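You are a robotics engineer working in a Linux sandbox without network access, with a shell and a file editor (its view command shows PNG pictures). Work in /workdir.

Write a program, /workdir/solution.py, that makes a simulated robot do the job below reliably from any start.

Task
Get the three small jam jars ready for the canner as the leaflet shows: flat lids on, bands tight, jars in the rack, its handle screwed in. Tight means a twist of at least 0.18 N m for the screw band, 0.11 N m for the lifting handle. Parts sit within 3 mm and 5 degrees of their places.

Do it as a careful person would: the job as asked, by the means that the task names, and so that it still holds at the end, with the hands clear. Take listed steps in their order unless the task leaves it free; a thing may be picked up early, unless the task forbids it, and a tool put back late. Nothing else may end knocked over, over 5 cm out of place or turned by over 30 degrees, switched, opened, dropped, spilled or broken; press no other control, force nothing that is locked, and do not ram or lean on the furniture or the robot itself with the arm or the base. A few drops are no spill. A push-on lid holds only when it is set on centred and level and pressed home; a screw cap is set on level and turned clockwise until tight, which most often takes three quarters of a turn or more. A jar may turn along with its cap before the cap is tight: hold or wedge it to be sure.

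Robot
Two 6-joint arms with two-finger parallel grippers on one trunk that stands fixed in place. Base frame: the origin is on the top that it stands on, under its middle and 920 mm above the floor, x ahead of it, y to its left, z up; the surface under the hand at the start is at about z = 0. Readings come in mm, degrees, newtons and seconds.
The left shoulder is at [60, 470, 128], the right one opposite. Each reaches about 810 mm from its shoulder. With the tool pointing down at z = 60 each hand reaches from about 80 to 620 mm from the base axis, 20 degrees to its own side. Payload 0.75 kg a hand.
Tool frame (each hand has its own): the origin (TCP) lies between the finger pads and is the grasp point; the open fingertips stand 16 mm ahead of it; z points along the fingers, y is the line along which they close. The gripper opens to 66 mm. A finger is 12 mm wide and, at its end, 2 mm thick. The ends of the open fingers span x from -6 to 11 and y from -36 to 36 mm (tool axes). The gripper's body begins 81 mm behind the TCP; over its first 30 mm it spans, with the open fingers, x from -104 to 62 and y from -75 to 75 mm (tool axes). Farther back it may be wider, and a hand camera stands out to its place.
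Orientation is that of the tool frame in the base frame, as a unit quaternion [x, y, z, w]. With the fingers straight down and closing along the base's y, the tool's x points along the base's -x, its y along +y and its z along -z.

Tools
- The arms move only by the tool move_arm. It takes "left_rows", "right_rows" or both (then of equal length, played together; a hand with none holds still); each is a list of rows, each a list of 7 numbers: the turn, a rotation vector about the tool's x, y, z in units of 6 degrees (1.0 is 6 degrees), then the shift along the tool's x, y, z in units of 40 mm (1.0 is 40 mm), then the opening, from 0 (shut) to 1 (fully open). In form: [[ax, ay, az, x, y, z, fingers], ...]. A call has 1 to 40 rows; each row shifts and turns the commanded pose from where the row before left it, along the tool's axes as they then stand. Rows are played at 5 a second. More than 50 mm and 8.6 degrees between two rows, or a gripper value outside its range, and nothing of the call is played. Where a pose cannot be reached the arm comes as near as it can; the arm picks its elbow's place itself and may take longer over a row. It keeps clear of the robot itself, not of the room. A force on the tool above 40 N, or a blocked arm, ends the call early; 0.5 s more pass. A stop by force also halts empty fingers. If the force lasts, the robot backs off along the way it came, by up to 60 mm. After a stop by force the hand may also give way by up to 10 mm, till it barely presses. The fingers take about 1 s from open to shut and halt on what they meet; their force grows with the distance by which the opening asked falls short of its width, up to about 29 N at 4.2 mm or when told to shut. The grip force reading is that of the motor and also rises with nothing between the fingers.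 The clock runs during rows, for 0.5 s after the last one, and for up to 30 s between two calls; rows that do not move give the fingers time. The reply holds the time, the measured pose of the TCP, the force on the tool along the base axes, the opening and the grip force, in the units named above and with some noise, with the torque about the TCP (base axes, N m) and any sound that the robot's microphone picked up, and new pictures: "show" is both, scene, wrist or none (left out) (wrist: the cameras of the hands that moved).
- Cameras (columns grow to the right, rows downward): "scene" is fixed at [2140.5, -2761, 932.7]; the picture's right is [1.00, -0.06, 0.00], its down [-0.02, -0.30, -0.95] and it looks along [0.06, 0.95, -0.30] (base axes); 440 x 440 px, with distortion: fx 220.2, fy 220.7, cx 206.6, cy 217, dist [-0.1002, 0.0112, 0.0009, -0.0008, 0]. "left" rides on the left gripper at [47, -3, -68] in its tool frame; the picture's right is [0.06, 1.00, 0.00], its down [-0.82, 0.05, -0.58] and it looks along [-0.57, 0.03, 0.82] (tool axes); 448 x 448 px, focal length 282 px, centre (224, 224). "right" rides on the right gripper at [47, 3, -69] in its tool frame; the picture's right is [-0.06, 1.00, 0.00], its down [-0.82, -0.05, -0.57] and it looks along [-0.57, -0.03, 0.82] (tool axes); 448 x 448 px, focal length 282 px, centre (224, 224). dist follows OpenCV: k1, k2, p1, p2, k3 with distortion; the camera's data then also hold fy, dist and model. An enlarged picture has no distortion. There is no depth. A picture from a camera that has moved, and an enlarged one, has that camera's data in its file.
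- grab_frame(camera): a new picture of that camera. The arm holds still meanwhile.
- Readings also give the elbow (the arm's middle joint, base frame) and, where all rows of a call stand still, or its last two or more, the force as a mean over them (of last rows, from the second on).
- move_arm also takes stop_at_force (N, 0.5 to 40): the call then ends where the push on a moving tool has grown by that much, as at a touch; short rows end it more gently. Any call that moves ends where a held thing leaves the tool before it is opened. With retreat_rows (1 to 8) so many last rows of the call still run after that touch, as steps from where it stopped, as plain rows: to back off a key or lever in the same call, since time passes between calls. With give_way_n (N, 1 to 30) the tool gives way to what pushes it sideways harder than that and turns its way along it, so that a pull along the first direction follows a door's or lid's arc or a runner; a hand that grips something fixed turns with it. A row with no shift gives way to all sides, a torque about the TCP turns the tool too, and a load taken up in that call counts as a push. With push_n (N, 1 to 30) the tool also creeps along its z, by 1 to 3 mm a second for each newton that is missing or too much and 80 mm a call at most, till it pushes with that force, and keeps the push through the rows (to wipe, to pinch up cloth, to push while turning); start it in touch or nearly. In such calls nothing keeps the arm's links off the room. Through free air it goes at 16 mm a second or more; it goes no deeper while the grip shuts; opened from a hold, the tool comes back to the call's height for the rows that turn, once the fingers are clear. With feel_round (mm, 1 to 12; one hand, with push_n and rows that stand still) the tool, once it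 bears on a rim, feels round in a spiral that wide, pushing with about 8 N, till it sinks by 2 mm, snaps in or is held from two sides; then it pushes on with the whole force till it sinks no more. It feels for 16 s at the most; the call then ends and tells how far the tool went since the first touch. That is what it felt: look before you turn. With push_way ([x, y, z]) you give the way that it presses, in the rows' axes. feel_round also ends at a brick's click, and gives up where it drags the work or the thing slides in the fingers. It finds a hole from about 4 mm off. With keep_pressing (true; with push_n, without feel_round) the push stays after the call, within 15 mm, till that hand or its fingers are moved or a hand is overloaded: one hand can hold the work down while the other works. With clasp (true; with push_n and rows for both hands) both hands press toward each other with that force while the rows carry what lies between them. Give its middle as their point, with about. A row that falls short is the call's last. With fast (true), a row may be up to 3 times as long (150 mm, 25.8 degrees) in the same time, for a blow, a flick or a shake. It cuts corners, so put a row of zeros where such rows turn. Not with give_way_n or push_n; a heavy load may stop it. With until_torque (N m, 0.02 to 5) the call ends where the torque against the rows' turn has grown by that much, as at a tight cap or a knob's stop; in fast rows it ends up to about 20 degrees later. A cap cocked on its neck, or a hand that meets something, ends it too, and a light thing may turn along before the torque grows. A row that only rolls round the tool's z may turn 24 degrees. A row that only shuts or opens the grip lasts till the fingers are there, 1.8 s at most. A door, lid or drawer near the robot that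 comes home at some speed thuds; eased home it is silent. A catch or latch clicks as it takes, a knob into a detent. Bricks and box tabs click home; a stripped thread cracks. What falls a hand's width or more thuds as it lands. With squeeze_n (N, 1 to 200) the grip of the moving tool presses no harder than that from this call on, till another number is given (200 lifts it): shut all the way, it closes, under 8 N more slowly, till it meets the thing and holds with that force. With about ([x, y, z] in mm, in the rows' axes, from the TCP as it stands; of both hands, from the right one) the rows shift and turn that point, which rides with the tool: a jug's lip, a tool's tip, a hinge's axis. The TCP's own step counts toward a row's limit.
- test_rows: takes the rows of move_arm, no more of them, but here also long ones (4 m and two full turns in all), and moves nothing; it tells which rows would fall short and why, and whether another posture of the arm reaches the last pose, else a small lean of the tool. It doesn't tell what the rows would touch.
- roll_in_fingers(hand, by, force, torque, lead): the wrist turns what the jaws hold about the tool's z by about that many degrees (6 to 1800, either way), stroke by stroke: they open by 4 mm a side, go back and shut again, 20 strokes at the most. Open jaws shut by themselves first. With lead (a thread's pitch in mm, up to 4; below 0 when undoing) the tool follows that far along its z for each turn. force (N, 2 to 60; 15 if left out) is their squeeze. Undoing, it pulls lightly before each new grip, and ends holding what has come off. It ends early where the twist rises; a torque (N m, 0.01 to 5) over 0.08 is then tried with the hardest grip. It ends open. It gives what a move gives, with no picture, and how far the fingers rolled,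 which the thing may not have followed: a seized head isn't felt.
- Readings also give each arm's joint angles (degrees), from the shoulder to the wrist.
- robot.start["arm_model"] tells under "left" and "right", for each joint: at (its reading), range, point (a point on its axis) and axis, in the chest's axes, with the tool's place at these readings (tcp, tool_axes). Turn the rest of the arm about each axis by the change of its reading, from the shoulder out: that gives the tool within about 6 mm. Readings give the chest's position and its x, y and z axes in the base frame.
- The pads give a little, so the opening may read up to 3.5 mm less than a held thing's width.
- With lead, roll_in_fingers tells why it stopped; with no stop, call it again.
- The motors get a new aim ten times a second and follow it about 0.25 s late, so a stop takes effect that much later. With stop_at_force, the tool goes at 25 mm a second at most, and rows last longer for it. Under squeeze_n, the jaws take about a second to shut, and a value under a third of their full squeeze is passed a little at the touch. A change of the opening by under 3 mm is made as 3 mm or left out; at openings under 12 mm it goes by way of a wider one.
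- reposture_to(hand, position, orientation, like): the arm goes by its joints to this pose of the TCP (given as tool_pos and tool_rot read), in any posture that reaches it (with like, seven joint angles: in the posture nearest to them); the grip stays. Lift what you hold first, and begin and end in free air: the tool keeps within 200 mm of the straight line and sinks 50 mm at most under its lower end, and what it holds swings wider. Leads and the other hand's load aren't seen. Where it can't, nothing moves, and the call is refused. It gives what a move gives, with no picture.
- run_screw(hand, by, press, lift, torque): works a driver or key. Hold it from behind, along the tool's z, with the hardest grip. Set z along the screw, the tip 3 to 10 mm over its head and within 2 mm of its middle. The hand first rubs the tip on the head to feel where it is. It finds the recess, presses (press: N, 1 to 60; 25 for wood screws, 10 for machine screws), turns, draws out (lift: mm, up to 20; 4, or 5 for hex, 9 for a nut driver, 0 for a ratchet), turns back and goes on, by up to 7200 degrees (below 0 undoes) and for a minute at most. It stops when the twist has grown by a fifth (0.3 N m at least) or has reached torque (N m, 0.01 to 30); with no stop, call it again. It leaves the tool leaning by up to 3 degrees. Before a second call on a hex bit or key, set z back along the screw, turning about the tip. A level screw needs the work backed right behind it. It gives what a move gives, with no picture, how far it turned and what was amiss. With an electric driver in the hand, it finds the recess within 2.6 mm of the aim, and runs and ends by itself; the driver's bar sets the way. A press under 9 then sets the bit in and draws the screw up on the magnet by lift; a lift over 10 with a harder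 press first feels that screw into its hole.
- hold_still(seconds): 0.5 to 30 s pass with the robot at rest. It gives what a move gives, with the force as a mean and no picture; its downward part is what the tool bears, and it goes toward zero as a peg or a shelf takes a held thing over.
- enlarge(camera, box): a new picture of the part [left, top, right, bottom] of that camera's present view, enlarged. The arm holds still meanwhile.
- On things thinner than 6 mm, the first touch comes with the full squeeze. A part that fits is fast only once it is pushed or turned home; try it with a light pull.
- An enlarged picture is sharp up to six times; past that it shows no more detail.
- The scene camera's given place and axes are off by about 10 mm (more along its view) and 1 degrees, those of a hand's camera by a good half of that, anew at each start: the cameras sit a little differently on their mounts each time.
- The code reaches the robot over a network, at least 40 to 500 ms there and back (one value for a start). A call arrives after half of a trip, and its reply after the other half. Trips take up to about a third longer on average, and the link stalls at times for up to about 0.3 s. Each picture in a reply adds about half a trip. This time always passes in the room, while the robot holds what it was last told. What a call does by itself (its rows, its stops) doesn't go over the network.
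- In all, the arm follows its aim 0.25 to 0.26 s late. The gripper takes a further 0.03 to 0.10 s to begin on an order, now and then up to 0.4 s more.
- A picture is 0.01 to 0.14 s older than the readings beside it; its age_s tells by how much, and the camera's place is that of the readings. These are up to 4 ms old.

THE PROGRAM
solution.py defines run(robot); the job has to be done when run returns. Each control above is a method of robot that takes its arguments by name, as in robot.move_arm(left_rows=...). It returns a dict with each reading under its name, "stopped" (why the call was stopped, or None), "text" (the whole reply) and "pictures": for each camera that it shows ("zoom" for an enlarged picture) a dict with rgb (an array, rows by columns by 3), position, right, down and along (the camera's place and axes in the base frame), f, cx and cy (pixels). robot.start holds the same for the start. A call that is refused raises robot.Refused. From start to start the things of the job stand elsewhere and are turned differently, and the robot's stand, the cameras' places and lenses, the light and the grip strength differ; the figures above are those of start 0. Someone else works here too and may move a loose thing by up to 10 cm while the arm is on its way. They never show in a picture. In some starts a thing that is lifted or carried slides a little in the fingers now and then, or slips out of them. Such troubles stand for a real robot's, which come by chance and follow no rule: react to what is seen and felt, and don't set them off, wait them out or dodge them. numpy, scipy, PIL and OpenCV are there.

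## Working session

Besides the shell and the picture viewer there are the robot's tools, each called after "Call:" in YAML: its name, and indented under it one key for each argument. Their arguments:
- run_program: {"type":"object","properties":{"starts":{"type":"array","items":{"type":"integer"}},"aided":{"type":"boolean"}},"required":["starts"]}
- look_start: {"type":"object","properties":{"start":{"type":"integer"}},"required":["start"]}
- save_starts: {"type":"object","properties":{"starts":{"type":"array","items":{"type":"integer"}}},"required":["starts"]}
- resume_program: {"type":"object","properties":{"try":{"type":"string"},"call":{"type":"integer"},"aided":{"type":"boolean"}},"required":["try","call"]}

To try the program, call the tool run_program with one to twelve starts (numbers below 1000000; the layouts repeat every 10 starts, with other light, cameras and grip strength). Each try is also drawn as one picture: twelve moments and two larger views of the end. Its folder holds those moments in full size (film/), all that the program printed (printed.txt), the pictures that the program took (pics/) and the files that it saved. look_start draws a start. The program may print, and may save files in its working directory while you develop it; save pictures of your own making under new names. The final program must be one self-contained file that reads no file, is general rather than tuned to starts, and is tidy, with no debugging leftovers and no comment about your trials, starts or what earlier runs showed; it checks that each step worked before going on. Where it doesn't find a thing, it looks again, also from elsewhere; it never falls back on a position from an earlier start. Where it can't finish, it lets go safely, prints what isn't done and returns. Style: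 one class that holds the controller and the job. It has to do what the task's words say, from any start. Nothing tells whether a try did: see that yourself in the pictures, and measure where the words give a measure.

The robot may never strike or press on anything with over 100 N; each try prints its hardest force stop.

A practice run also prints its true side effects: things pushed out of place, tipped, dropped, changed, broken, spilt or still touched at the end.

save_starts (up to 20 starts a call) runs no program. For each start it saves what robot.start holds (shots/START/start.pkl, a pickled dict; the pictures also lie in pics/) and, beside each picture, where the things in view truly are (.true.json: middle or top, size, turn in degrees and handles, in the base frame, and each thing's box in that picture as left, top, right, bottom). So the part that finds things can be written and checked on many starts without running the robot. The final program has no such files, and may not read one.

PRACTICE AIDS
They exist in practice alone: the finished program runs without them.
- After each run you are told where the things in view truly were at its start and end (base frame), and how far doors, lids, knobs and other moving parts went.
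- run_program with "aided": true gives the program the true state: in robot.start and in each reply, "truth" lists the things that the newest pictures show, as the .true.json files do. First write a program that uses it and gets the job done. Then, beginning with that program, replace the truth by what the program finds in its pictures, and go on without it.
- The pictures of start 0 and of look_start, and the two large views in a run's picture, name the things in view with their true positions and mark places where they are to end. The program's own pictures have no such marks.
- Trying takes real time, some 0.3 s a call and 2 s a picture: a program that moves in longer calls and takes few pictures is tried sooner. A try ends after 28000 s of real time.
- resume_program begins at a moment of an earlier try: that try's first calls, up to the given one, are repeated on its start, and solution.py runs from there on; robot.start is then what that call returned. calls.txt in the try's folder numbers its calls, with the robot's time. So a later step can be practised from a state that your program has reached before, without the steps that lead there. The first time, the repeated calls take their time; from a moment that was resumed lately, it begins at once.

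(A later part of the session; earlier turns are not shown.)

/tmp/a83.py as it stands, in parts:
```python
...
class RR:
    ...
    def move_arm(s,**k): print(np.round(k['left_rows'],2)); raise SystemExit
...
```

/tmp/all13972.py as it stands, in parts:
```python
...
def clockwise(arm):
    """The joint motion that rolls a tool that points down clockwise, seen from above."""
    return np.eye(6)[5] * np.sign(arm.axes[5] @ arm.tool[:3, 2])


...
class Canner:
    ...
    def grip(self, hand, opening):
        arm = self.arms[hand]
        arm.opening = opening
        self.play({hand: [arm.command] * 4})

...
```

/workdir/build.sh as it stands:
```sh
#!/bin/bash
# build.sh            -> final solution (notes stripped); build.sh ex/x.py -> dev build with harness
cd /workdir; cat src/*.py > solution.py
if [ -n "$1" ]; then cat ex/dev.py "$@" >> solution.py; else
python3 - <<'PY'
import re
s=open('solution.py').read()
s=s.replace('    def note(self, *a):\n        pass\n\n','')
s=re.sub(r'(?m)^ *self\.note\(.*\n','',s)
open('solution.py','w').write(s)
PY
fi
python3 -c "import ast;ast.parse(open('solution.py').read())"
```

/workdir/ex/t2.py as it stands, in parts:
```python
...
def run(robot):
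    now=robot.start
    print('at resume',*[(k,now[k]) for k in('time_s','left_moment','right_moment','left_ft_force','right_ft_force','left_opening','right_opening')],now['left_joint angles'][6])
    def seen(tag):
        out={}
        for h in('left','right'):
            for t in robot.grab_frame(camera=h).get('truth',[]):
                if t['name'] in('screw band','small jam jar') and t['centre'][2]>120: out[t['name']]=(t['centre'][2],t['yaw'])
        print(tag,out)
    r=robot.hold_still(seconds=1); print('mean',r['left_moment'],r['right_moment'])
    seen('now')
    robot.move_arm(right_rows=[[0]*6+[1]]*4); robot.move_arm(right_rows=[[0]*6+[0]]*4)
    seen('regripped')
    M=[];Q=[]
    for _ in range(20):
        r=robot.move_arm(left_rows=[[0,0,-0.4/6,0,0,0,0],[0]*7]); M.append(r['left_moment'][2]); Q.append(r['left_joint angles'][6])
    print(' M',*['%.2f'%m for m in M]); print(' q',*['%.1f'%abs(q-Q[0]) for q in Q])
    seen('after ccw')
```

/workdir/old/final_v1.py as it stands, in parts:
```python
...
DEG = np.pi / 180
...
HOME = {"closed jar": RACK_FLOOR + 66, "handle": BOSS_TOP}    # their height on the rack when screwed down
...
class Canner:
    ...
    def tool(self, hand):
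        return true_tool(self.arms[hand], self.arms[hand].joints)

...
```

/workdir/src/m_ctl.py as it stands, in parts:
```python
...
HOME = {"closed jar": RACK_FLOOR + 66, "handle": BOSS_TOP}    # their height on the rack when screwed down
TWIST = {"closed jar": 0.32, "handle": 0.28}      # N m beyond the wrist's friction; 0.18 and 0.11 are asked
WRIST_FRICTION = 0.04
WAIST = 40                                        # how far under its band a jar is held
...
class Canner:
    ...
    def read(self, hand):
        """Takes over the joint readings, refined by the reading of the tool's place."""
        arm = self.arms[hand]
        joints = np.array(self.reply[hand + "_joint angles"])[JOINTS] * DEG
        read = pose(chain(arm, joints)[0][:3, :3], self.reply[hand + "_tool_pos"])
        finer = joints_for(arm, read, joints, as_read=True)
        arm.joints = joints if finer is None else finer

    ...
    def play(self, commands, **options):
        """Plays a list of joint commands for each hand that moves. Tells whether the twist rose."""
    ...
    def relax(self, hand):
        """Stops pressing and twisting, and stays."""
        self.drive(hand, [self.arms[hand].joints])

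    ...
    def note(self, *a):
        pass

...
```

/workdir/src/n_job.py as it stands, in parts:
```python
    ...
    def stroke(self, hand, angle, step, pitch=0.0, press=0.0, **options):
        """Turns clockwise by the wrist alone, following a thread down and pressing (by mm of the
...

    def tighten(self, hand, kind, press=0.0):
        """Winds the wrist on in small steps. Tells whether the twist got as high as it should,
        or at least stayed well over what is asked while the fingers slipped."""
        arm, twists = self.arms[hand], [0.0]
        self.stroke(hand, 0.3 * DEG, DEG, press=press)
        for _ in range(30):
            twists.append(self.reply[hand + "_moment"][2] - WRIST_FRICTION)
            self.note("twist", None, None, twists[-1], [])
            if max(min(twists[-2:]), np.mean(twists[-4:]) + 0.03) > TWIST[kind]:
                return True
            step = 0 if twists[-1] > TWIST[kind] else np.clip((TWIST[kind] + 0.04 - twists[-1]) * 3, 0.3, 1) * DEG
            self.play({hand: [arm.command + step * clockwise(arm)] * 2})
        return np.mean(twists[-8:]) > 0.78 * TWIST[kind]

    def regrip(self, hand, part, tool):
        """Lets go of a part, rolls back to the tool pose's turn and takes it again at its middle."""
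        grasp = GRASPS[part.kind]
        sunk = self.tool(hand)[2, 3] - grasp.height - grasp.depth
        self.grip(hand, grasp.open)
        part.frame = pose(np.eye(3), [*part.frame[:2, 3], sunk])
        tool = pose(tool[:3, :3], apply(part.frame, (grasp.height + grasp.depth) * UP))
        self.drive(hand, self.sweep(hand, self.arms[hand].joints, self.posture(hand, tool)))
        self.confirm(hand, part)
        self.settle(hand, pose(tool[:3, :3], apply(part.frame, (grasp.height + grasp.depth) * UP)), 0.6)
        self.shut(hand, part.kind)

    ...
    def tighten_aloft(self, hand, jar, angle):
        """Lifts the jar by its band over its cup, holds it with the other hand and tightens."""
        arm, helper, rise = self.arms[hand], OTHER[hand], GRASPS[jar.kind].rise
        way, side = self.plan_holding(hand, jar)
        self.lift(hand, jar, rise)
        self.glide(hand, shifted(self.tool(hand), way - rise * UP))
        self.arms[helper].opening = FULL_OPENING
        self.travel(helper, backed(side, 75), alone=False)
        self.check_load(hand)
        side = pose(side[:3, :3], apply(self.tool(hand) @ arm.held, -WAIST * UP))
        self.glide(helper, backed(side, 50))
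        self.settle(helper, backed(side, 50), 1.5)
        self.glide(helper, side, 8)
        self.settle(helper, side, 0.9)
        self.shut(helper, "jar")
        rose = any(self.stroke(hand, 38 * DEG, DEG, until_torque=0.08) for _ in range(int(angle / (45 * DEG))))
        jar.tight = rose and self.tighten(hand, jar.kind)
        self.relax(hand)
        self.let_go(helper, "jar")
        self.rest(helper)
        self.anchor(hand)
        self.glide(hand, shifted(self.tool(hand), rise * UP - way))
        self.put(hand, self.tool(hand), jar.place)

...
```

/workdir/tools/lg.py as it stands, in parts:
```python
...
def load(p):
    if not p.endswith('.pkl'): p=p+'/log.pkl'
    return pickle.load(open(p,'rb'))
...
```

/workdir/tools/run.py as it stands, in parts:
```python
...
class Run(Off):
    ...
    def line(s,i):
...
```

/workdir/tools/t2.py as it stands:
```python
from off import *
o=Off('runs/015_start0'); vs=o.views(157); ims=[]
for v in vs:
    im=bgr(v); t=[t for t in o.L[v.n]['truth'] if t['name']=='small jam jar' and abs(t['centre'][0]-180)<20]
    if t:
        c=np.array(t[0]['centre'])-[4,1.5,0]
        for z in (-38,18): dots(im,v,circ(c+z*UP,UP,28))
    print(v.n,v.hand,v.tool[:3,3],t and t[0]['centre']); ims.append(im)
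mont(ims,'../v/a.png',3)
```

Call:
resume_program:
  try: "030_start307"
  call: 530
  aided: true

```text
start 307: the program ran to its end; ended at 1085 s after 29 calls; force stops 0; side effects: wj band0 is still touched; wj jam2 is still touched; picture: runs/034_start307/film.png
truly, at the start (base frame, mm): canning rack middle [150.0, -32.0, 17.0], turned 90.0 degrees; flat lid middle [260.0, 198.0, 26.0], turned 108.0 degrees; screw band middle [262.0, 282.0, 18.0], turned 121.0 degrees; band board middle [164.0, 219.0, 12.0], turned 108.0 degrees; jam board middle [189.0, -237.0, 20.0], turned 89.0 degrees
truly, at the end (base frame, mm): canning rack middle [150.0, -32.0, 17.0], turned 90.0 degrees; small jam jar middle [174.0, -73.0, 46.0], turned 114.0 degrees; flat lid middle [101.0, -34.0, 234.0], turned 74.0 degrees; small jam jar middle [101.0, -35.0, 195.0], turned 39.0 degrees; flat lid middle [174.0, -73.0, 84.0], turned -61.0 degrees; screw band middle [101.0, -35.0, 231.0], turned -16.0 degrees; screw band middle [127.0, 323.0, 14.0], turned -125.0 degrees; screw band middle [174.0, -73.0, 81.0], turned 167.0 degrees; jam board middle [189.0, -237.0, 20.0], turned 89.0 degrees; band board middle [164.0, 219.0, 12.0], turned 108.0 degrees; canning rack leaflet middle [-168.0, 150.0, 133.0], turned 88.0 degrees
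at resume ('time_s', 1059.3) ('left_moment', [0.1, 0.04, -0.02]) ('right_moment', [0.06, 0.04, 0.05]) ('left_ft_force', [1.6, -13.1, 1.7]) ('right_ft_force', [0.7, 1.3, 0.4]) ('left_opening', 55.8) ('right_opening', 65.9) 134.3
mean [0.14, 0.04, 0.02] [0.03, 0.04, 0.03]
now {'small jam jar': (193.0, 40.0), 'screw band': (228.0, -24.0)}
regripped {'small jam jar': (194.0, 40.0), 'screw band': (229.0, -24.0)}
 M -0.11 -0.24 -0.22 -0.30 0.01 -0.06 0.00 -0.04 -0.04 -0.02 -0.05 -0.01 -0.04 -0.05 -0.04 -0.01 -0.10 -0.05 -0.02 0.02
 q 0.0 0.1 0.1 0.6 2.0 2.0 2.6 2.6 3.3 3.9 3.9 4.6 5.2 5.2 5.7 5.8 6.5 7.2 7.3 7.9
after ccw {'small jam jar': (195.0, 39.0), 'screw band': (231.0, -16.0)}
```

```bash
cd /workdir && sed -i "s/now\['left_joint angles'\]\[6\])/now['left_joint angles'],now['right_joint angles'],now.get('stopped'),now.get('text','')[:400])/" ex/t2.py && cp ex/t2.py solution.py && head -5 solution.py
```

```text
import numpy as np
def run(robot):
    now=robot.start
    print('at resume',*[(k,now[k]) for k in('time_s','left_moment','right_moment','left_ft_force','right_ft_force','left_opening','right_opening')],now['left_joint angles'],now['right_joint angles'],now.get('stopped'),now.get('text','')[:400])
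    def seen(tag):
```

Call:
resume_program:
  try: "030_start307"
  call: 528
  aided: true

```text
start 307: the program ran to its end; ended at 1082 s after 29 calls; force stops 0; side effects: wj band0 is still touched; wj jam2 is still touched; picture: runs/035_start307/film.png
truly, at the start (base frame, mm): canning rack middle [150.0, -32.0, 17.0], turned 90.0 degrees; flat lid middle [260.0, 198.0, 26.0], turned 108.0 degrees; screw band middle [262.0, 282.0, 18.0], turned 121.0 degrees; band board middle [164.0, 219.0, 12.0], turned 108.0 degrees; jam board middle [189.0, -237.0, 20.0], turned 89.0 degrees
truly, at the end (base frame, mm): canning rack middle [150.0, -32.0, 17.0], turned 90.0 degrees; small jam jar middle [174.0, -73.0, 46.0], turned 114.0 degrees; flat lid middle [102.0, -36.0, 230.0], turned 72.0 degrees; small jam jar middle [102.0, -36.0, 191.0], turned 38.0 degrees; flat lid middle [174.0, -73.0, 84.0], turned -61.0 degrees; screw band middle [102.0, -36.0, 227.0], turned -18.0 degrees; screw band middle [127.0, 323.0, 14.0], turned -125.0 degrees; screw band middle [174.0, -73.0, 81.0], turned 167.0 degrees; jam board middle [189.0, -237.0, 20.0], turned 89.0 degrees; band board middle [164.0, 219.0, 12.0], turned 108.0 degrees; canning rack leaflet middle [-168.0, 150.0, 133.0], turned 88.0 degrees
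at resume ('time_s', 1056.8) ('left_moment', [-0.14, 0.0, 0.39]) ('right_moment', [-0.07, -0.24, -0.45]) ('left_ft_force', [0.6, -1.0, -8.9]) ('right_ft_force', [-0.9, 0.1, 3.1]) ('left_opening', 55.8) ('right_opening', 53.8) [86.0, 35.5, 0.0, 36.1, -2.2, 107.4, 133.8] [57.1, 25.3, 0.0, 98.1, 75.8, 96.4, -126.0] None time_s: 1056.8
left_tool_pos: [103.4, -39.0, 232.3]
left_tool_rot: [-0.411, 0.911, -0.014, 0.015]
left_ft_force: [0.6, -1.0, -8.9]
left_mean force: [0.31, -0.38, -9.06]
left_moment: [-0.14, 0.0, 0.39]
left_opening: 55.8
left_grip_force: 32.8
left_joint angles: [86.0, 35.5, 0.0, 36.1, -2.2, 107.4, 133.8]
left_elbow: [75.9, 247.9, 338.2]
right_tool_pos: [108.8, -40.5, 180.1]
right_tool_rot: [0.745, 
mean [-0.07, 0.0, 0.36] [-0.12, -0.25, -0.44]
now {'small jam jar': (188.0, 39.0), 'screw band': (224.0, -24.0)}
regripped {'small jam jar': (190.0, 38.0), 'screw band': (225.0, -26.0)}
 M -0.04 -0.16 -0.27 -0.16 -0.10 -0.03 -0.06 -0.06 -0.03 -0.03 -0.07 -0.01 0.01 -0.03 -0.03 -0.06 -0.03 -0.06 -0.03 -0.03
 q 0.0 0.0 0.0 0.7 1.1 1.8 2.5 2.5 3.2 3.2 3.9 4.2 4.8 5.0 5.6 5.6 6.2 6.9 6.9 7.6
after ccw {'small jam jar': (191.0, 38.0), 'screw band': (227.0, -18.0)}
```

```bash
cd /workdir
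cat > ex/t2.py <<'E'
import numpy as np
def run(robot):
    def seen(tag):
        out={}
        for h in('left','right'):
            for t in robot.grab_frame(camera=h).get('truth',[]):
                if t['name'] in('screw band','small jam jar','flat lid') and t['centre'][2]>120: out[t['name']]=(*t['centre'],t['yaw'],t['tilt'])
        print(tag,out)
    def steps(sign,n,stop=9,step=0.4):
        R=[]
        for _ in range(n):
            R.append(robot.move_arm(left_rows=[[0,0,sign*step/6,0,0,0,0],[0]*7,[0]*7]))
            if len(R)>1 and np.mean([r['left_moment'][2] for r in R[-2:]])>stop: break
        print(' M ',*['%.2f'%r['left_moment'][2] for r in R]); print(' q ',*['%.1f'%(r['left_joint angles'][6]-133.8) for r in R])
        print(' Mh',*['%.2f'%r['right_moment'][2] for r in R]); print(' Mxy',*['%.2f,%.2f'%tuple(r['right_moment'][:2]) for r in R[::4]],'Fh',*['%.0f'%r['right_ft_force'][2] for r in R[::4]])
    steps(1,16,0.58); seen('cw')
    steps(-1,30); seen('ccw')
    steps(1,40,0.5); seen('cw')
    steps(-1,24); seen('ccw')
E
cp ex/t2.py solution.py
```

```text
(no output)
```

Call:
resume_program:
  try: "030_start307"
  call: 528
  aided: true

```text
start 307: the program ran to its end; ended at 1160 s after 94 calls; force stops 0; side effects: wj band0 is still touched; wj jam2 is still touched; picture: runs/036_start307/film.png
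truly, at the start (base frame, mm): canning rack middle [150.0, -32.0, 17.0], turned 90.0 degrees; flat lid middle [260.0, 198.0, 26.0], turned 108.0 degrees; screw band middle [262.0, 282.0, 18.0], turned 121.0 degrees; band board middle [164.0, 219.0, 12.0], turned 108.0 degrees; jam board middle [189.0, -237.0, 20.0], turned 89.0 degrees
truly, at the end (base frame, mm): canning rack middle [150.0, -32.0, 17.0], turned 90.0 degrees; small jam jar middle [174.0, -73.0, 46.0], turned 114.0 degrees; flat lid middle [102.0, -35.0, 234.0], turned 75.0 degrees; small jam jar middle [103.0, -35.0, 196.0], turned 41.0 degrees; flat lid middle [174.0, -73.0, 84.0], turned -61.0 degrees; screw band middle [102.0, -35.0, 231.0], turned -17.0 degrees; screw band middle [127.0, 323.0, 14.0], turned -125.0 degrees; screw band middle [174.0, -73.0, 81.0], turned 167.0 degrees; jam board middle [189.0, -237.0, 20.0], turned 89.0 degrees; band board middle [164.0, 219.0, 12.0], turned 108.0 degrees; canning rack leaflet middle [-168.0, 150.0, 133.0], turned 88.0 degrees
 M  0.40 0.46 0.51 0.46 0.57 0.58 0.58 0.62
 q  -0.3 -0.4 -0.8 -1.0 -1.2 -1.3 -1.9 -2.4
 Mh -0.40 -0.50 -0.48 -0.53 -0.62 -0.57 -0.62 -0.58
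 Mxy -0.17,-0.18 -0.02,-0.10 Fh 6 7
cw {'flat lid': (103.0, -35.0, 229.0, 73.0, 1), 'small jam jar': (104.0, -35.0, 191.0, 39.0, 1), 'screw band': (103.0, -35.0, 227.0, -26.0, 1)}
 M  0.47 0.36 0.27 0.24 0.14 0.04 0.04 -0.06 -0.20 -0.20 -0.28 -0.33 -0.34 -0.39 -0.28 -0.38 -0.36 -0.44 -0.25 -0.04 -0.03 -0.02 -0.05 -0.01 -0.04 -0.05 -0.09 -0.01 -0.06 -0.06
 q  -2.5 -2.5 -2.4 -2.5 -2.4 -2.3 -2.2 -2.1 -2.0 -2.0 -1.8 -1.2 -1.0 -0.5 -0.4 0.0 0.6 0.8 1.5 3.0 3.0 3.7 4.3 4.6 4.8 5.1 5.8 6.1 6.4 7.1
 Mh -0.53 -0.30 -0.26 -0.28 -0.13 0.04 -0.01 0.13 0.24 0.20 0.27 0.19 0.10 0.20 0.25 0.36 0.42 0.45 0.20 0.03 0.05 0.10 0.11 -0.01 -0.01 -0.01 0.00 -0.01 -0.02 0.02
 Mxy -0.13,-0.12 -0.03,0.11 -0.23,-0.06 0.04,0.08 -0.03,0.17 -0.01,0.12 -0.13,-0.10 -0.02,0.16 Fh 6 3 3 6 1 5 8 6
ccw {'flat lid': (102.0, -35.0, 232.0, 75.0, 1), 'small jam jar': (103.0, -35.0, 194.0, 41.0, 1), 'screw band': (102.0, -35.0, 229.0, -17.0, 1)}
 M  -0.02 0.10 0.06 0.09 0.10 0.10 0.13 0.06 0.06 0.05 0.09 0.12 0.08 0.11 0.17 0.14 0.30 0.35 0.32 0.41 0.33 0.40 0.51 0.56
 q  7.1 7.1 6.5 6.0 6.0 5.5 4.8 4.5 3.9 3.8 3.2 3.0 2.6 2.5 2.1 1.9 1.6 1.4 1.3 1.1 0.6 0.5 0.3 0.0
 Mh -0.02 -0.09 -0.08 -0.05 -0.08 -0.07 -0.01 0.09 0.02 0.01 -0.15 0.05 -0.04 -0.04 -0.15 -0.19 -0.27 -0.28 -0.33 -0.25 -0.31 -0.29 -0.32 -0.51
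 Mxy -0.10,0.09 -0.01,0.11 -0.14,-0.03 -0.13,-0.06 -0.03,0.07 -0.10,-0.08 Fh 6 6 3 6 6 7
cw {'flat lid': (103.0, -35.0, 231.0, 75.0, 2), 'small jam jar': (104.0, -35.0, 193.0, 41.0, 2), 'screw band': (103.0, -35.0, 228.0, -24.0, 2)}
 M  0.49 0.38 0.26 0.27 0.04 0.12 -0.09 -0.16 -0.16 -0.15 -0.36 -0.32 -0.35 -0.19 -0.05 -0.03 -0.05 -0.04 -0.05 -0.07 -0.04 -0.02 -0.02 -0.04
 q  -0.1 -0.2 -0.2 -0.2 -0.3 0.1 0.0 0.1 0.4 0.7 0.7 0.8 1.2 2.5 3.2 3.4 4.1 4.6 4.6 5.3 6.0 6.0 6.6 6.7
 Mh -0.49 -0.39 -0.40 -0.30 -0.19 -0.08 -0.07 -0.01 0.11 0.24 0.45 0.34 0.29 0.16 0.06 -0.04 0.03 0.18 0.15 0.03 0.10 0.08 -0.08 -0.10
 Mxy -0.07,-0.13 -0.03,-0.02 0.04,0.19 -0.01,0.10 -0.13,-0.07 -0.10,-0.03 Fh 6 7 5 5 5 3
ccw {'flat lid': (102.0, -35.0, 234.0, 75.0, 2), 'small jam jar': (103.0, -35.0, 196.0, 41.0, 2), 'screw band': (102.0, -35.0, 231.0, -17.0, 2)}
```

```bash
cd /workdir && ./build.sh
```

```text
(no output)
```

```bash
cd /workdir
cp -r src old/src_ctx9a; cd tools && export OMP_NUM_THREADS=1 PYTHONPATH=.:$PYTHONPATH && cat > /tmp/q8.py <<'E'
from run import *
for name in sys.argv[1:]:
    r=Run(name); N=r.N; L=r.L; i=0; k=0
    while i<len(N):
        if N[i]['what']=='twist':
            j=i
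            while j+1<len(N) and N[j+1]['what']=='twist': j+=1
            d1=L[N[j]['n']]; h=[h for h in HANDS if h+'_rows' in d1['args']][0]
            if d1[h+'_opening']<45:
                n0=N[i]['n']; q0=L[n0][h+'_joint angles'][6]
                print(name,k,h,'call',n0,'grip',d1[h+'_grip_force'],'Fz',*['%.0f'%L[m][h+'_ft_force'][2] for m in range(n0,N[j]['n']+1,5)])
                print('  M',*['%.2f'%L[m][h+'_moment'][2] for m in range(n0,N[j]['n']+1)])
                print('  q',*['%.1f'%abs(L[m][h+'_joint angles'][6]-q0) for m in range(n0,N[j]['n']+1)])
            k+=1; i=j
        i+=1
E
python3 /tmp/q8.py 031_start300 031_start307 031_start319 031_start305
cat > /tmp/q9.py <<'E'
from run import *
G=[]
for p in sorted(glob.glob('/workdir/runs/02[6-9]_*')+glob.glob('/workdir/runs/031_*')):
    L=load(p); g=[d[h+'_grip_force'] for d in L if 'left_grip_force' in d for h in HANDS if 52<d[h+'_opening']<57]
    G.append(round(np.percentile(g,60)))
print(sorted(G))
E
python3 /tmp/q9.py
```

```text
031_start300 3 right call 924 grip 29.0 Fz 5 6 3 5 9
  M -0.10 0.09 0.18 0.20 0.22 0.28 0.26 0.25 0.19 0.29 0.24 0.21 0.28 0.24 0.20 0.28 0.21 0.27 0.23 0.23 0.23 0.33 0.37
  q 0.0 0.1 0.3 0.8 1.2 1.7 2.0 2.7 2.7 3.0 3.3 3.9 4.0 4.6 5.0 5.3 6.0 6.3 6.3 6.8 7.4 7.4 7.5
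031_start307 3 right call 813 grip 32.7 Fz 10 6 6 0 5 3
  M -0.06 0.12 0.20 0.19 0.21 0.20 0.21 0.18 0.22 0.27 0.24 0.21 0.19 0.23 0.15 0.23 0.24 0.21 0.25 0.19 0.20 0.23 0.24 0.19 0.21 0.27 0.39 0.39
  q 0.0 0.1 0.9 1.2 2.1 2.1 2.6 3.4 3.5 4.0 4.4 4.4 4.9 5.6 6.4 6.4 6.8 7.4 7.8 7.8 8.9 9.0 9.4 10.2 10.3 10.4 10.4 10.5
031_start319 3 right call 791 grip 25.6 Fz 4 0 6 3 2 2
  M -0.14 0.05 0.20 0.20 0.24 0.23 0.22 0.25 0.18 0.19 0.24 0.25 0.26 0.24 0.25 0.20 0.27 0.21 0.22 0.23 0.23 0.22 0.28 0.28 0.28 0.35
  q 0.0 0.1 0.2 0.7 1.1 1.6 2.0 2.5 2.9 3.4 3.9 4.4 4.5 5.1 5.2 5.7 6.3 6.4 6.9 7.3 7.4 7.8 8.1 8.5 8.8 9.0
031_start305 3 right call 896 grip 32.9 Fz 10 4 2 4 7
  M 0.02 0.08 0.21 0.21 0.23 0.23 0.20 0.24 0.22 0.25 0.25 0.21 0.23 0.22 0.22 0.24 0.21 0.24 0.23 0.27 0.26 0.25 0.36 0.36
  q 0.0 0.0 0.7 1.1 1.4 1.7 2.0 2.8 3.1 3.5 3.5 3.9 4.2 4.9 5.5 6.0 6.0 6.4 6.7 7.1 7.5 7.9 7.9 7.9
[23, 24, 24, 24, 24, 24, 25, 25, 25, 26, 26, 27, 29, 29, 30, 30, 30, 31, 32, 33, 33, 33, 33, 33, 33, 33, 33, 33, 33, 33, 33, 33, 33, 33, 33, 33, 33, 33, 33, 33, 33, 33, 33, 33, 33, 33, 33, 33, 33, 33]
```

```bash
cd /workdir && cat > ex/t2.py <<'E'
import numpy as np
def run(robot):
    def seen(tag):
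        out={}
        for h in('left','right'):
            for t in robot.grab_frame(camera=h).get('truth',[]):
                if t['name'] in('screw band','small jam jar') and t['centre'][2]>120: out[t['name']]=(*t['centre'],t['yaw'],t['tilt'])
        r=robot.hold_still(seconds=0.5); print(tag,out,r['left_tool_pos'],r['left_grip_force'],r['right_grip_force'])
    def steps(sign,n,stop=9,step=0.5):
        R=[]
        for _ in range(n):
            R.append(robot.move_arm(left_rows=[[0,0,sign*step/6,0,0,0,0],[0]*7]))
            if R[-1]['stopped']: print(R[-1]['stopped']); break
        print(' M ',*['%.2f'%r['left_moment'][2] for r in R]); print(' q ',*['%.1f'%(r['left_joint angles'][6]-133.8) for r in R])
        print(' op',*['%.1f'%r['left_opening'] for r in R[::3]],'Fh',*['%.0f'%r['right_ft_force'][2] for r in R[::3]])
    robot.move_arm(left_rows=[[0]*7]*4,squeeze_n=23); robot.move_arm(right_rows=[[0]*7]*4,squeeze_n=23); seen('weak')
    steps(1,16); seen('cw 8')
    steps(1,16); seen('cw 16')
    robot.move_arm(right_rows=[[0]*6+[1]]*4); seen('helper open')
E
cp ex/t2.py solution.py
```

```text
(no output)
```

Call:
resume_program:
  try: "030_start307"
  call: 528
  aided: true

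```text
start 307: the program ran to its end; ended at 1099 s after 47 calls; force stops 0; side effects: wj band0 is still touched; picture: runs/037_start307/film.png
truly, at the start (base frame, mm): canning rack middle [150.0, -32.0, 17.0], turned 90.0 degrees; flat lid middle [260.0, 198.0, 26.0], turned 108.0 degrees; screw band middle [262.0, 282.0, 18.0], turned 121.0 degrees; band board middle [164.0, 219.0, 12.0], turned 108.0 degrees; jam board middle [189.0, -237.0, 20.0], turned 89.0 degrees
truly, at the end (base frame, mm): canning rack middle [150.0, -32.0, 17.0], turned 90.0 degrees; small jam jar middle [174.0, -73.0, 46.0], turned 114.0 degrees; flat lid middle [103.0, -35.0, 231.0], turned 71.0 degrees; small jam jar middle [104.0, -35.0, 193.0], turned 37.0 degrees; flat lid middle [174.0, -73.0, 84.0], turned -61.0 degrees; screw band middle [103.0, -35.0, 228.0], turned -28.0 degrees; screw band middle [174.0, -73.0, 81.0], turned 167.0 degrees; lifting handle middle [155.0, -176.0, 75.0], turned 89.0 degrees; jam board middle [189.0, -237.0, 20.0], turned 89.0 degrees; band board middle [164.0, 219.0, 12.0], turned 108.0 degrees; canning rack leaflet middle [-168.0, 150.0, 133.0], turned 88.0 degrees
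weak {'small jam jar': (103.0, -35.0, 189.0, 39.0, 1), 'screw band': (102.0, -35.0, 225.0, -24.0, 1)} [103.3, -38.5, 234.3] 20.9 20.1
 M  0.35 0.35 0.44 0.45 0.50 0.47 0.45 0.44 0.41 0.39 0.46 0.40 0.41 0.33 0.21 0.28
 q  -0.4 -0.8 -1.0 -1.5 -2.2 -2.8 -3.4 -3.5 -4.4 -4.7 -5.1 -5.7 -6.4 -7.0 -8.0 -8.4
 op 56.2 56.2 56.2 56.2 56.2 55.8 Fh 5 7 4 4 4 6
cw 8 {'small jam jar': (104.0, -35.0, 191.0, 39.0, 2), 'screw band': (103.0, -35.0, 226.0, -26.0, 2)} [103.5, -38.1, 236.1] 19.8 20.2
 M  0.20 0.22 0.19 0.25 0.32 0.34 0.34 0.35 0.40 0.43 0.41 0.43 0.39 0.41 0.48 0.45
 q  -9.1 -9.8 -9.8 -10.1 -10.9 -11.0 -11.6 -12.0 -12.3 -12.6 -13.1 -13.8 -14.0 -14.6 -15.2 -15.4
 op 55.8 55.4 55.4 55.4 55.4 55.4 Fh 4 8 6 4 4 4
cw 16 {'small jam jar': (104.0, -35.0, 192.0, 39.0, 2), 'screw band': (103.0, -35.0, 227.0, -26.0, 2)} [102.8, -38.9, 237.2] 18.0 20.4
helper open {'small jam jar': (104.0, -35.0, 192.0, 37.0, 2), 'screw band': (102.0, -35.0, 228.0, -28.0, 2)} [102.7, -38.6, 237.6] 18.0 0.0
```

```bash
cd /workdir && ./build.sh
```

```text
(no output)
```

```bash
cd /workdir/tools && export OMP_NUM_THREADS=1 PYTHONPATH=.:$PYTHONPATH && python3 - <<'E'
import re
p='/workdir/src/n_job.py'; s=open(p).read()
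a=s.index('    def tighten(self'); b=s.index('    def regrip(self')
s=s[:a]+'''    def tighten(self, hand, kind, press=0.0):
        """Winds the wrist on in small steps. Tells whether the twist got as high as it should,
        or at least well over what is asked before the fingers slipped."""
        arm, twists, reached, (aim, enough) = self.arms[hand], [0.0] * 3, 0.0, TWIST[kind]
        self.stroke(hand, 0.3 * DEG, DEG, press=press)
        for _ in range(30):
            twists.append(self.reply[hand + "_moment"][2] - WRIST_FRICTION)
            self.note("twist", None, None, twists[-1], [])
            reached = max(reached, min(twists[-2:]), np.mean(twists[-4:]))
            if reached > aim:
                break
            step = 0 if twists[-1] > aim else np.clip((aim + 0.04 - twists[-1]) * 3, 0.3, 1) * DEG
            self.play({hand: [arm.command + step * clockwise(arm)] * 2})
        print("Twist reached on the %s: %.2f N m" % (kind, reached))
        return reached > enough

'''+s[b:]
old='''        jar.tight = rose and self.tighten(hand, jar.kind)
        self.relax(hand)
'''
assert old in s
s=s.replace(old,'''        jar.tight = rose and self.tighten(hand, jar.kind)
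''')
old='''        """Lifts the jar by its band over its cup, holds it with the other hand and tightens."""'''
assert old in s
s=s.replace(old,'''        """Lifts the jar by its band over its cup, holds it with the other hand and tightens.
        That hand lets go with the twist still on, for turning back could loosen the band."""''')
open(p,'w').write(s)
p='/workdir/src/m_ctl.py'; s=open(p).read()
old='''TWIST = {"closed jar": 0.32, "handle": 0.28}      # N m beyond the wrist's friction; 0.18 and 0.11 are asked
'''
assert old in s
s=s.replace(old,'''# The twist aimed at, and the least that will do, in N m beyond the wrist's friction; 0.18 and 0.11 are asked.
TWIST = {"closed jar": (0.42, 0.3), "handle": (0.27, 0.23)}
''')
open(p,'w').write(s)
E
grep -n "TWIST\|relax(" ../src/*.py
cat > /tmp/q10.py <<'E'
from run import *
for name in sys.argv[1:]:
    r=Run(name)
    for i,n in enumerate(r.N):
        if n['what']=='setback':
            print(name)
            for j in range(max(0,i-7),min(i+1,len(r.N))): print('  ',r.line(j)[:170])
E
python3 /tmp/q10.py 031_start300 031_start305; cat sh.py
```

```text
../src/m_ctl.py:34:TWIST = {"closed jar": (0.42, 0.3), "handle": (0.27, 0.23)}
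../src/m_ctl.py:229:    def relax(self, hand):
../src/n_job.py:308:        arm, twists, reached, (aim, enough) = self.arms[hand], [0.0] * 3, 0.0, TWIST[kind]
../src/n_job.py:451:                self.relax(hand)
031_start300
   3[18] route 53.29
   4[21] locate jar 0.59 [ 17.7 -193.4 -1. ] t0.1 err[-0. -0.1 -1. ]/t0 d[ 3.2 -12.5 -4.3]
   5[22] route 43.45
   6[26] route 25.26
   7[29] locate rack 0.72 [153.3 -19.9 -0.7] t0.1 err[-0.4 -0.3 -1.1]/t0 d[-0.1 0.3 0.6]
   8[30] route 0.03
   9[33] confirm jar 0.26 [ 18.1 -195.7 1. ] t0.1 err[ -6.6 -55.4 1. ]/t0 d[ 0.4 -2.3 2. ]
   10[33] setback 0.00 <run_path>.Setback: the jar is not where it was
031_start305
   117[332] confirm closed jar 0.75 [239.4 -29.7 80.8] t0.2 err[ 0. -0.2 0.3]/t0 d[-0.1 0.1 -0. ]
   118[339] stroke closed jar 0.00 [238.9 -29.8 95.9] F[0. 2. 9.] M0.03
   119[344] confirm closed jar 0.76 [239.5 -29.7 76.7] t0.0 err[ 0.1 -0.2 0.2]/t0 d[ 0.1 0. -0.2]
   120[351] stroke closed jar 0.00 [239.6 -29.4 90.9] F[ 1. 2. 16.] M0.13
   121[356] confirm closed jar 0.75 [240.1 -29.8 74.2] t0.0 err[0.8 0.7 0.7]/t0 d[ 0.7 -0.1 2.2]
   122[368] stroke closed jar 0.00 [239.1 -29.6 86.1] F[ 2. 4. 11.] M0.12
   123[373] confirm closed jar 0.31 [242.7 -27.3 69.2] t0.0 err[ 3.3 4.2 -4.3]/t0 d[2.5 2.5 2. ]
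   124[373] setback 0.00 <run_path>.Setback: the closed jar is not where it was
from run import *
ims=[]
for a in sys.argv[1:]:
    if '_' in a: r=Run(a); continue
    n=r.N[int(a)]
    for v in r.vs(n):
        im=bgr(v); F=n['frame'] if n['frame'] is not None else n['guess']
        if F is not None: dots(im,v,outline(n['kind'],F,v.camera[:3,3])[0][::2])
        cv2.putText(im,'%s %s %.2f'%(a,n['what'],n['score']),(3,14),0,.5,(0,255,255)); ims.append(im)
mont(ims,'../v/a.png',min(4,len(ims)),448 if len(ims)<9 else 360)
```

```bash
cd /workdir && python3 - <<'E'
import glob
for s in (309,319,305,300,308):
    L=[l.split() for l in open('runs/030_start%d/calls.txt'%s)]
    # the survey is nine move_arm calls in a row after two repostures
    k=''.join({'move_arm':'m','reposture_to':'R','enlarge':'Z','grab_frame':'G'}[l[3]] for l in L)
    import re
    print(s,open('runs/030_start%d/printed.txt'%s).read().split('\n')[0][:110],[ (m.start()+1,L[m.start()][1]) for m in re.finditer('RRm{9}',k)],len(L))
E
```

```text
309 Setback: the hand is held off its place [(1, '0.9'), (557, '1197.5')] 947
319 Setback: the band is not where it was put [(1, '0.9'), (618, '1342.3')] 1089
305 Setback: the jar is not where it was [(1, '0.9'), (41, '134.8')] 964
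300 Setback: the band is not where it was [(1, '1.0'), (578, '1369.4')] 928
308 Setback: stopped in row 7 (left hand): the held thing left the tool; the commanded pose is now the measured on [(1, '0.8'), (107, '258.6')] 951
```

```bash
cd /workdir && python3 - <<'E'
def show(s,a,b):
    L=[l.split() for l in open('runs/%s/calls.txt'%s)]
    print(s,' '.join('%s:%s%.1f'%(L[i][0],{'move_arm':'m','reposture_to':'R','enlarge':'Z','grab_frame':'G'}[L[i][3]],float(L[i][1])-float(L[i-1][1])) for i in range(a-1,b)))
show('030_start309',490,560); show('030_start319',570,620); show('030_start300',545,580)
E
ls runs/030_start309/pics | grep png | awk -F_ '$1>500 && $1<610' | tr '\n' ' '; echo; cat runs/030_start309/pics/$(ls runs/030_start309/pics | grep json | awk -F_ '$1>520' | head -1); echo; ls runs/030_start319/pics | grep png | awk -F_ '$1>580 && $1<670' | tr '\n' ' '; echo; ls runs/030_start300/pics | grep png | awk -F_ '$1>560 && $1<620' | tr '\n' ' '; cat tools/mont.py
```

```text
030_start309 490:m1.1 491:m1.2 492:m1.1 493:m1.9 494:m4.9 495:m1.8 496:R0.9 497:m8.3 498:m0.9 499:G0.2 500:m2.2 501:m1.1 502:m2.9 503:m1.2 504:m1.1 505:m1.8 506:m1.3 507:m0.9 508:m1.1 509:m1.2 510:m1.1 511:m1.1 512:m1.2 513:m3.0 514:m2.9 515:R1.0 516:m8.2 517:R1.0 518:m1.7 519:m0.9 520:G0.2 521:m3.2 522:m0.9 523:G0.2 524:m1.5 525:m1.1 526:m1.1 527:m1.2 528:m1.1 529:m1.1 530:m1.2 531:m1.1 532:R1.0 533:R0.9 534:m2.0 535:R1.0 536:m9.0 537:m2.7 538:m2.8 539:m0.9 540:G0.3 541:m1.4 542:m1.2 543:m1.1 544:m1.1 545:m1.2 546:m1.1 547:m1.1 548:m1.1 549:m4.2 550:m1.7 551:m2.2 552:m1.1 553:m1.5 554:m2.6 555:R0.9 556:m5.6 557:R1.0 558:R0.9 559:m2.4 560:m3.3
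030_start319 570:m6.9 571:m1.0 572:Z0.4 573:R2.5 574:m5.1 575:m0.9 576:Z0.6 577:R1.1 578:m5.9 579:m1.0 580:Z0.3 581:R1.5 582:m4.9 583:m1.0 584:G0.4 585:m2.0 586:m1.9 587:m1.9 588:m1.8 589:R1.1 590:m5.2 591:m1.0 592:G0.3 593:m2.1 594:m1.0 595:G0.2 596:m1.6 597:m1.2 598:m1.2 599:m1.1 600:m2.4 601:m1.8 602:m2.2 603:R1.2 604:m2.9 605:m0.9 606:Z0.4 607:R1.1 608:m5.5 609:m1.0 610:Z0.3 611:R3.1 612:R1.1 613:m1.2 614:m1.7 615:m2.6 616:R1.0 617:m5.0 618:R1.0 619:R1.0 620:m2.4
030_start300 545:Z0.4 546:R1.4 547:m5.6 548:m1.2 549:Z0.4 550:R3.2 551:m5.7 552:m1.2 553:Z0.4 554:R1.3 555:m6.4 556:m1.2 557:Z0.4 558:R3.1 559:m4.7 560:m1.1 561:Z0.4 562:R1.3 563:m5.4 564:m1.2 565:Z0.4 566:R1.9 567:m9.1 568:m4.3 569:m1.2 570:G0.5 571:R1.4 572:m1.3 573:m1.7 574:m2.8 575:R1.1 576:m6.8 577:R1.2 578:R1.1 579:R1.1 580:m2.6
501_zoom.png 506_zoom.png 510_right.png 522_right.png 533_right.png 549_right.png 570_right.png 573_right.png 591_right.png 
{"position": [302.1, -128.8, 253.1], "right": [-0.8167, -0.5765, 0.0264], "down": [-0.4008, 0.5997, 0.6926], "along": [-0.4151, 0.555, -0.7208], "f": 771.3, "cx": 207.6, "cy": 534.0, "age_s": 0.123}
600_right.png 603_right.png 612_zoom.png 616_zoom.png 620_zoom.png 625_zoom.png 629_zoom.png 633_zoom.png 637_right.png 645_right.png 648_right.png 660_zoom.png 664_zoom.png 
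564_left.png 585_left.png 588_left.png 599_zoom.png 603_zoom.png 607_zoom.png 611_zoom.png 615_zoom.png 619_zoom.png import sys, cv2, numpy as np
def mont(files, out, cols=3, size=None):
    ims=[]
    for f in files:
        im=cv2.imread(f) if isinstance(f,str) else f
        if size: im=cv2.resize(im,(size,size),interpolation=cv2.INTER_AREA if size<im.shape[0] else cv2.INTER_CUBIC)
        im=im.copy()
        if isinstance(f,str): cv2.putText(im,'/'.join(f.split('/')[-3:]).replace('pics/','')[-34:],(3,12),0,0.4,(0,255,255),1)
        ims.append(im)
    h=max(i.shape[0] for i in ims); w=max(i.shape[1] for i in ims)
    rows=(len(ims)+cols-1)//cols
    M=np.zeros((rows*h,cols*w,3),np.uint8)
    for k,i in enumerate(ims):
        M[k//cols*h:k//cols*h+i.shape[0],k%cols*w:k%cols*w+i.shape[1]]=i
    cv2.imwrite(out,M)
if __name__=='__main__':
    mont(sys.argv[4:],sys.argv[1],int(sys.argv[2]),int(sys.argv[3]) or None)
```

```bash
cd /workdir && R=runs/030_start309/pics; S=runs/030_start319/pics; python3 tools/mont.py v/s1.png 4 380 $R/549_right.png $R/570_right.png $R/573_right.png $R/591_right.png $S/645_right.png $S/648_right.png $S/660_zoom.png $S/664_zoom.png; for n in 549 570 573 591; do cat $R/${n}_right.json; echo; done
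```

```text
{"position": [365.4, -3.9, 268.8], "right": [0.5948, -0.8038, 0.0086], "down": [-0.6528, -0.4768, 0.5887], "along": [-0.469, -0.3558, -0.8083], "f": 282.4, "cx": 224.0, "cy": 224.0, "age_s": 0.111}
{"position": [364.7, -7.1, 250.4], "right": [0.5837, -0.8119, 0.0111], "down": [-0.6631, -0.4687, 0.5836], "along": [-0.4687, -0.348, -0.8119], "f": 282.4, "cx": 224.0, "cy": 224.0, "age_s": 0.106}
{"position": [367.7, -3.5, 178.8], "right": [0.5878, -0.809, 0.0089], "down": [-0.6522, -0.4673, 0.597], "along": [-0.4788, -0.3567, -0.8022], "f": 282.4, "cx": 224.0, "cy": 224.0, "age_s": 0.107}
{"position": [284.6, -44.2, 182.7], "right": [-0.2943, 0.9556, -0.0179], "down": [0.7918, 0.2543, 0.5552], "along": [0.5351, 0.1492, -0.8315], "f": 282.4, "cx": 224.0, "cy": 224.0, "age_s": 0.121}
```

View /workdir/v/s1.png

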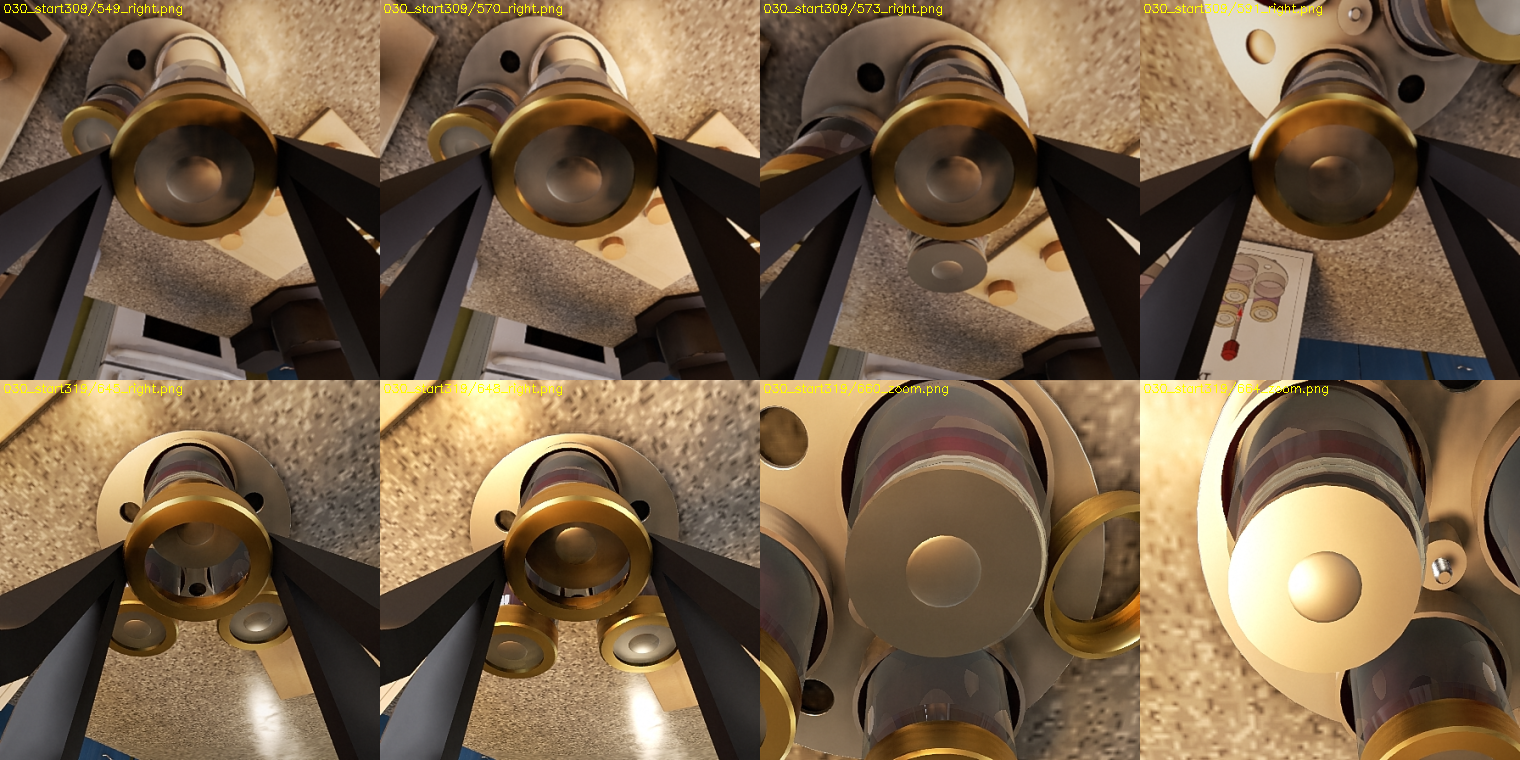

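```bash
cd /workdir && python3 - <<'E'
p='/workdir/src/n_job.py'; s=open(p).read()
old='''        sunk = self.tool(hand)[2, 3] - grasp.height - grasp.depth
'''
assert old in s
s=s.replace(old,'''        sunk = max(self.tool(hand)[2, 3] - grasp.height - grasp.depth, self.rack.frame[2, 3] + HOME[part.kind])
''')
open(p,'w').write(s)
E
./build.sh && python3 tools/lint.py; diff old/final_v1.py solution.py; cp solution.py old/final_v2.py; cp -r src old/src_ctx9b
cat > /tmp/unit.py <<'E'
import numpy as np, types, runpy
m=runpy.run_path('/workdir/solution.py'); C=m['Canner']; DEG=m['DEG']
rng=np.random.default_rng(0)
for kind,slip in (('closed jar',0.7),('closed jar',0.36),('closed jar',0.2),('handle',0.5)):
    c=C.__new__(C); arm=types.SimpleNamespace(command=np.zeros(6),axes=np.tile([0,0,1.],(6,1)),tool=np.eye(4)); c.arms={'left':arm}; c.n=0
    def play(cmd,**k):
        arm.command=cmd['left'][-1]; c.n+=1
        c.reply={'left_moment':[0,0,min(slip,0.2*arm.command[5]/DEG)+0.04+rng.normal(0,0.035)]}
    c.play=play; c.stroke=lambda *a,**k: play({'left':[arm.command]})
    print(kind,slip,c.tighten('left',kind),c.n,'deg %.1f'%(arm.command[5]/DEG))
E
python3 /tmp/unit.py
```

```text
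1942 lines
879c879,880
< TWIST = {"closed jar": 0.32, "handle": 0.28}      # N m beyond the wrist's friction; 0.18 and 0.11 are asked
---
> # The twist aimed at, and the least that will do, in N m beyond the wrist's friction; 0.18 and 0.11 are asked.
> TWIST = {"closed jar": (0.42, 0.3), "handle": (0.27, 0.23)}
1759,1760c1760,1761
<         or at least stayed well over what is asked while the fingers slipped."""
<         arm, twists = self.arms[hand], [0.0]
---
>         or at least well over what is asked before the fingers slipped."""
>         arm, twists, reached, (aim, enough) = self.arms[hand], [0.0] * 3, 0.0, TWIST[kind]
1764,1766c1765,1768
<             if max(min(twists[-2:]), np.mean(twists[-4:]) + 0.03) > TWIST[kind]:
<                 return True
<             step = 0 if twists[-1] > TWIST[kind] else np.clip((TWIST[kind] + 0.04 - twists[-1]) * 3, 0.3, 1) * DEG
---
>             reached = max(reached, min(twists[-2:]), np.mean(twists[-4:]))
>             if reached > aim:
>                 break
>             step = 0 if twists[-1] > aim else np.clip((aim + 0.04 - twists[-1]) * 3, 0.3, 1) * DEG
1768c1770,1771
<         return np.mean(twists[-8:]) > 0.78 * TWIST[kind]
---
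>         print("Twist reached on the %s: %.2f N m" % (kind, reached))
>         return reached > enough
1773c1776
<         sunk = self.tool(hand)[2, 3] - grasp.height - grasp.depth
---
>         sunk = max(self.tool(hand)[2, 3] - grasp.height - grasp.depth, self.rack.frame[2, 3] + HOME[part.kind])
1829c1832,1833
<         """Lifts the jar by its band over its cup, holds it with the other hand and tightens."""
---
>         """Lifts the jar by its band over its cup, holds it with the other hand and tightens.
>         That hand lets go with the twist still on, for turning back could loosen the band."""
1845d1848
<         self.relax(hand)
Twist reached on the closed jar: 0.42 N m
closed jar 0.7 True 6 deg 2.4
Twist reached on the closed jar: 0.38 N m
closed jar 0.36 True 31 deg 11.4
Twist reached on the closed jar: 0.26 N m
closed jar 0.2 False 31 deg 22.5
Twist reached on the handle: 0.30 N m
handle 0.5 True 4 deg 1.5
```

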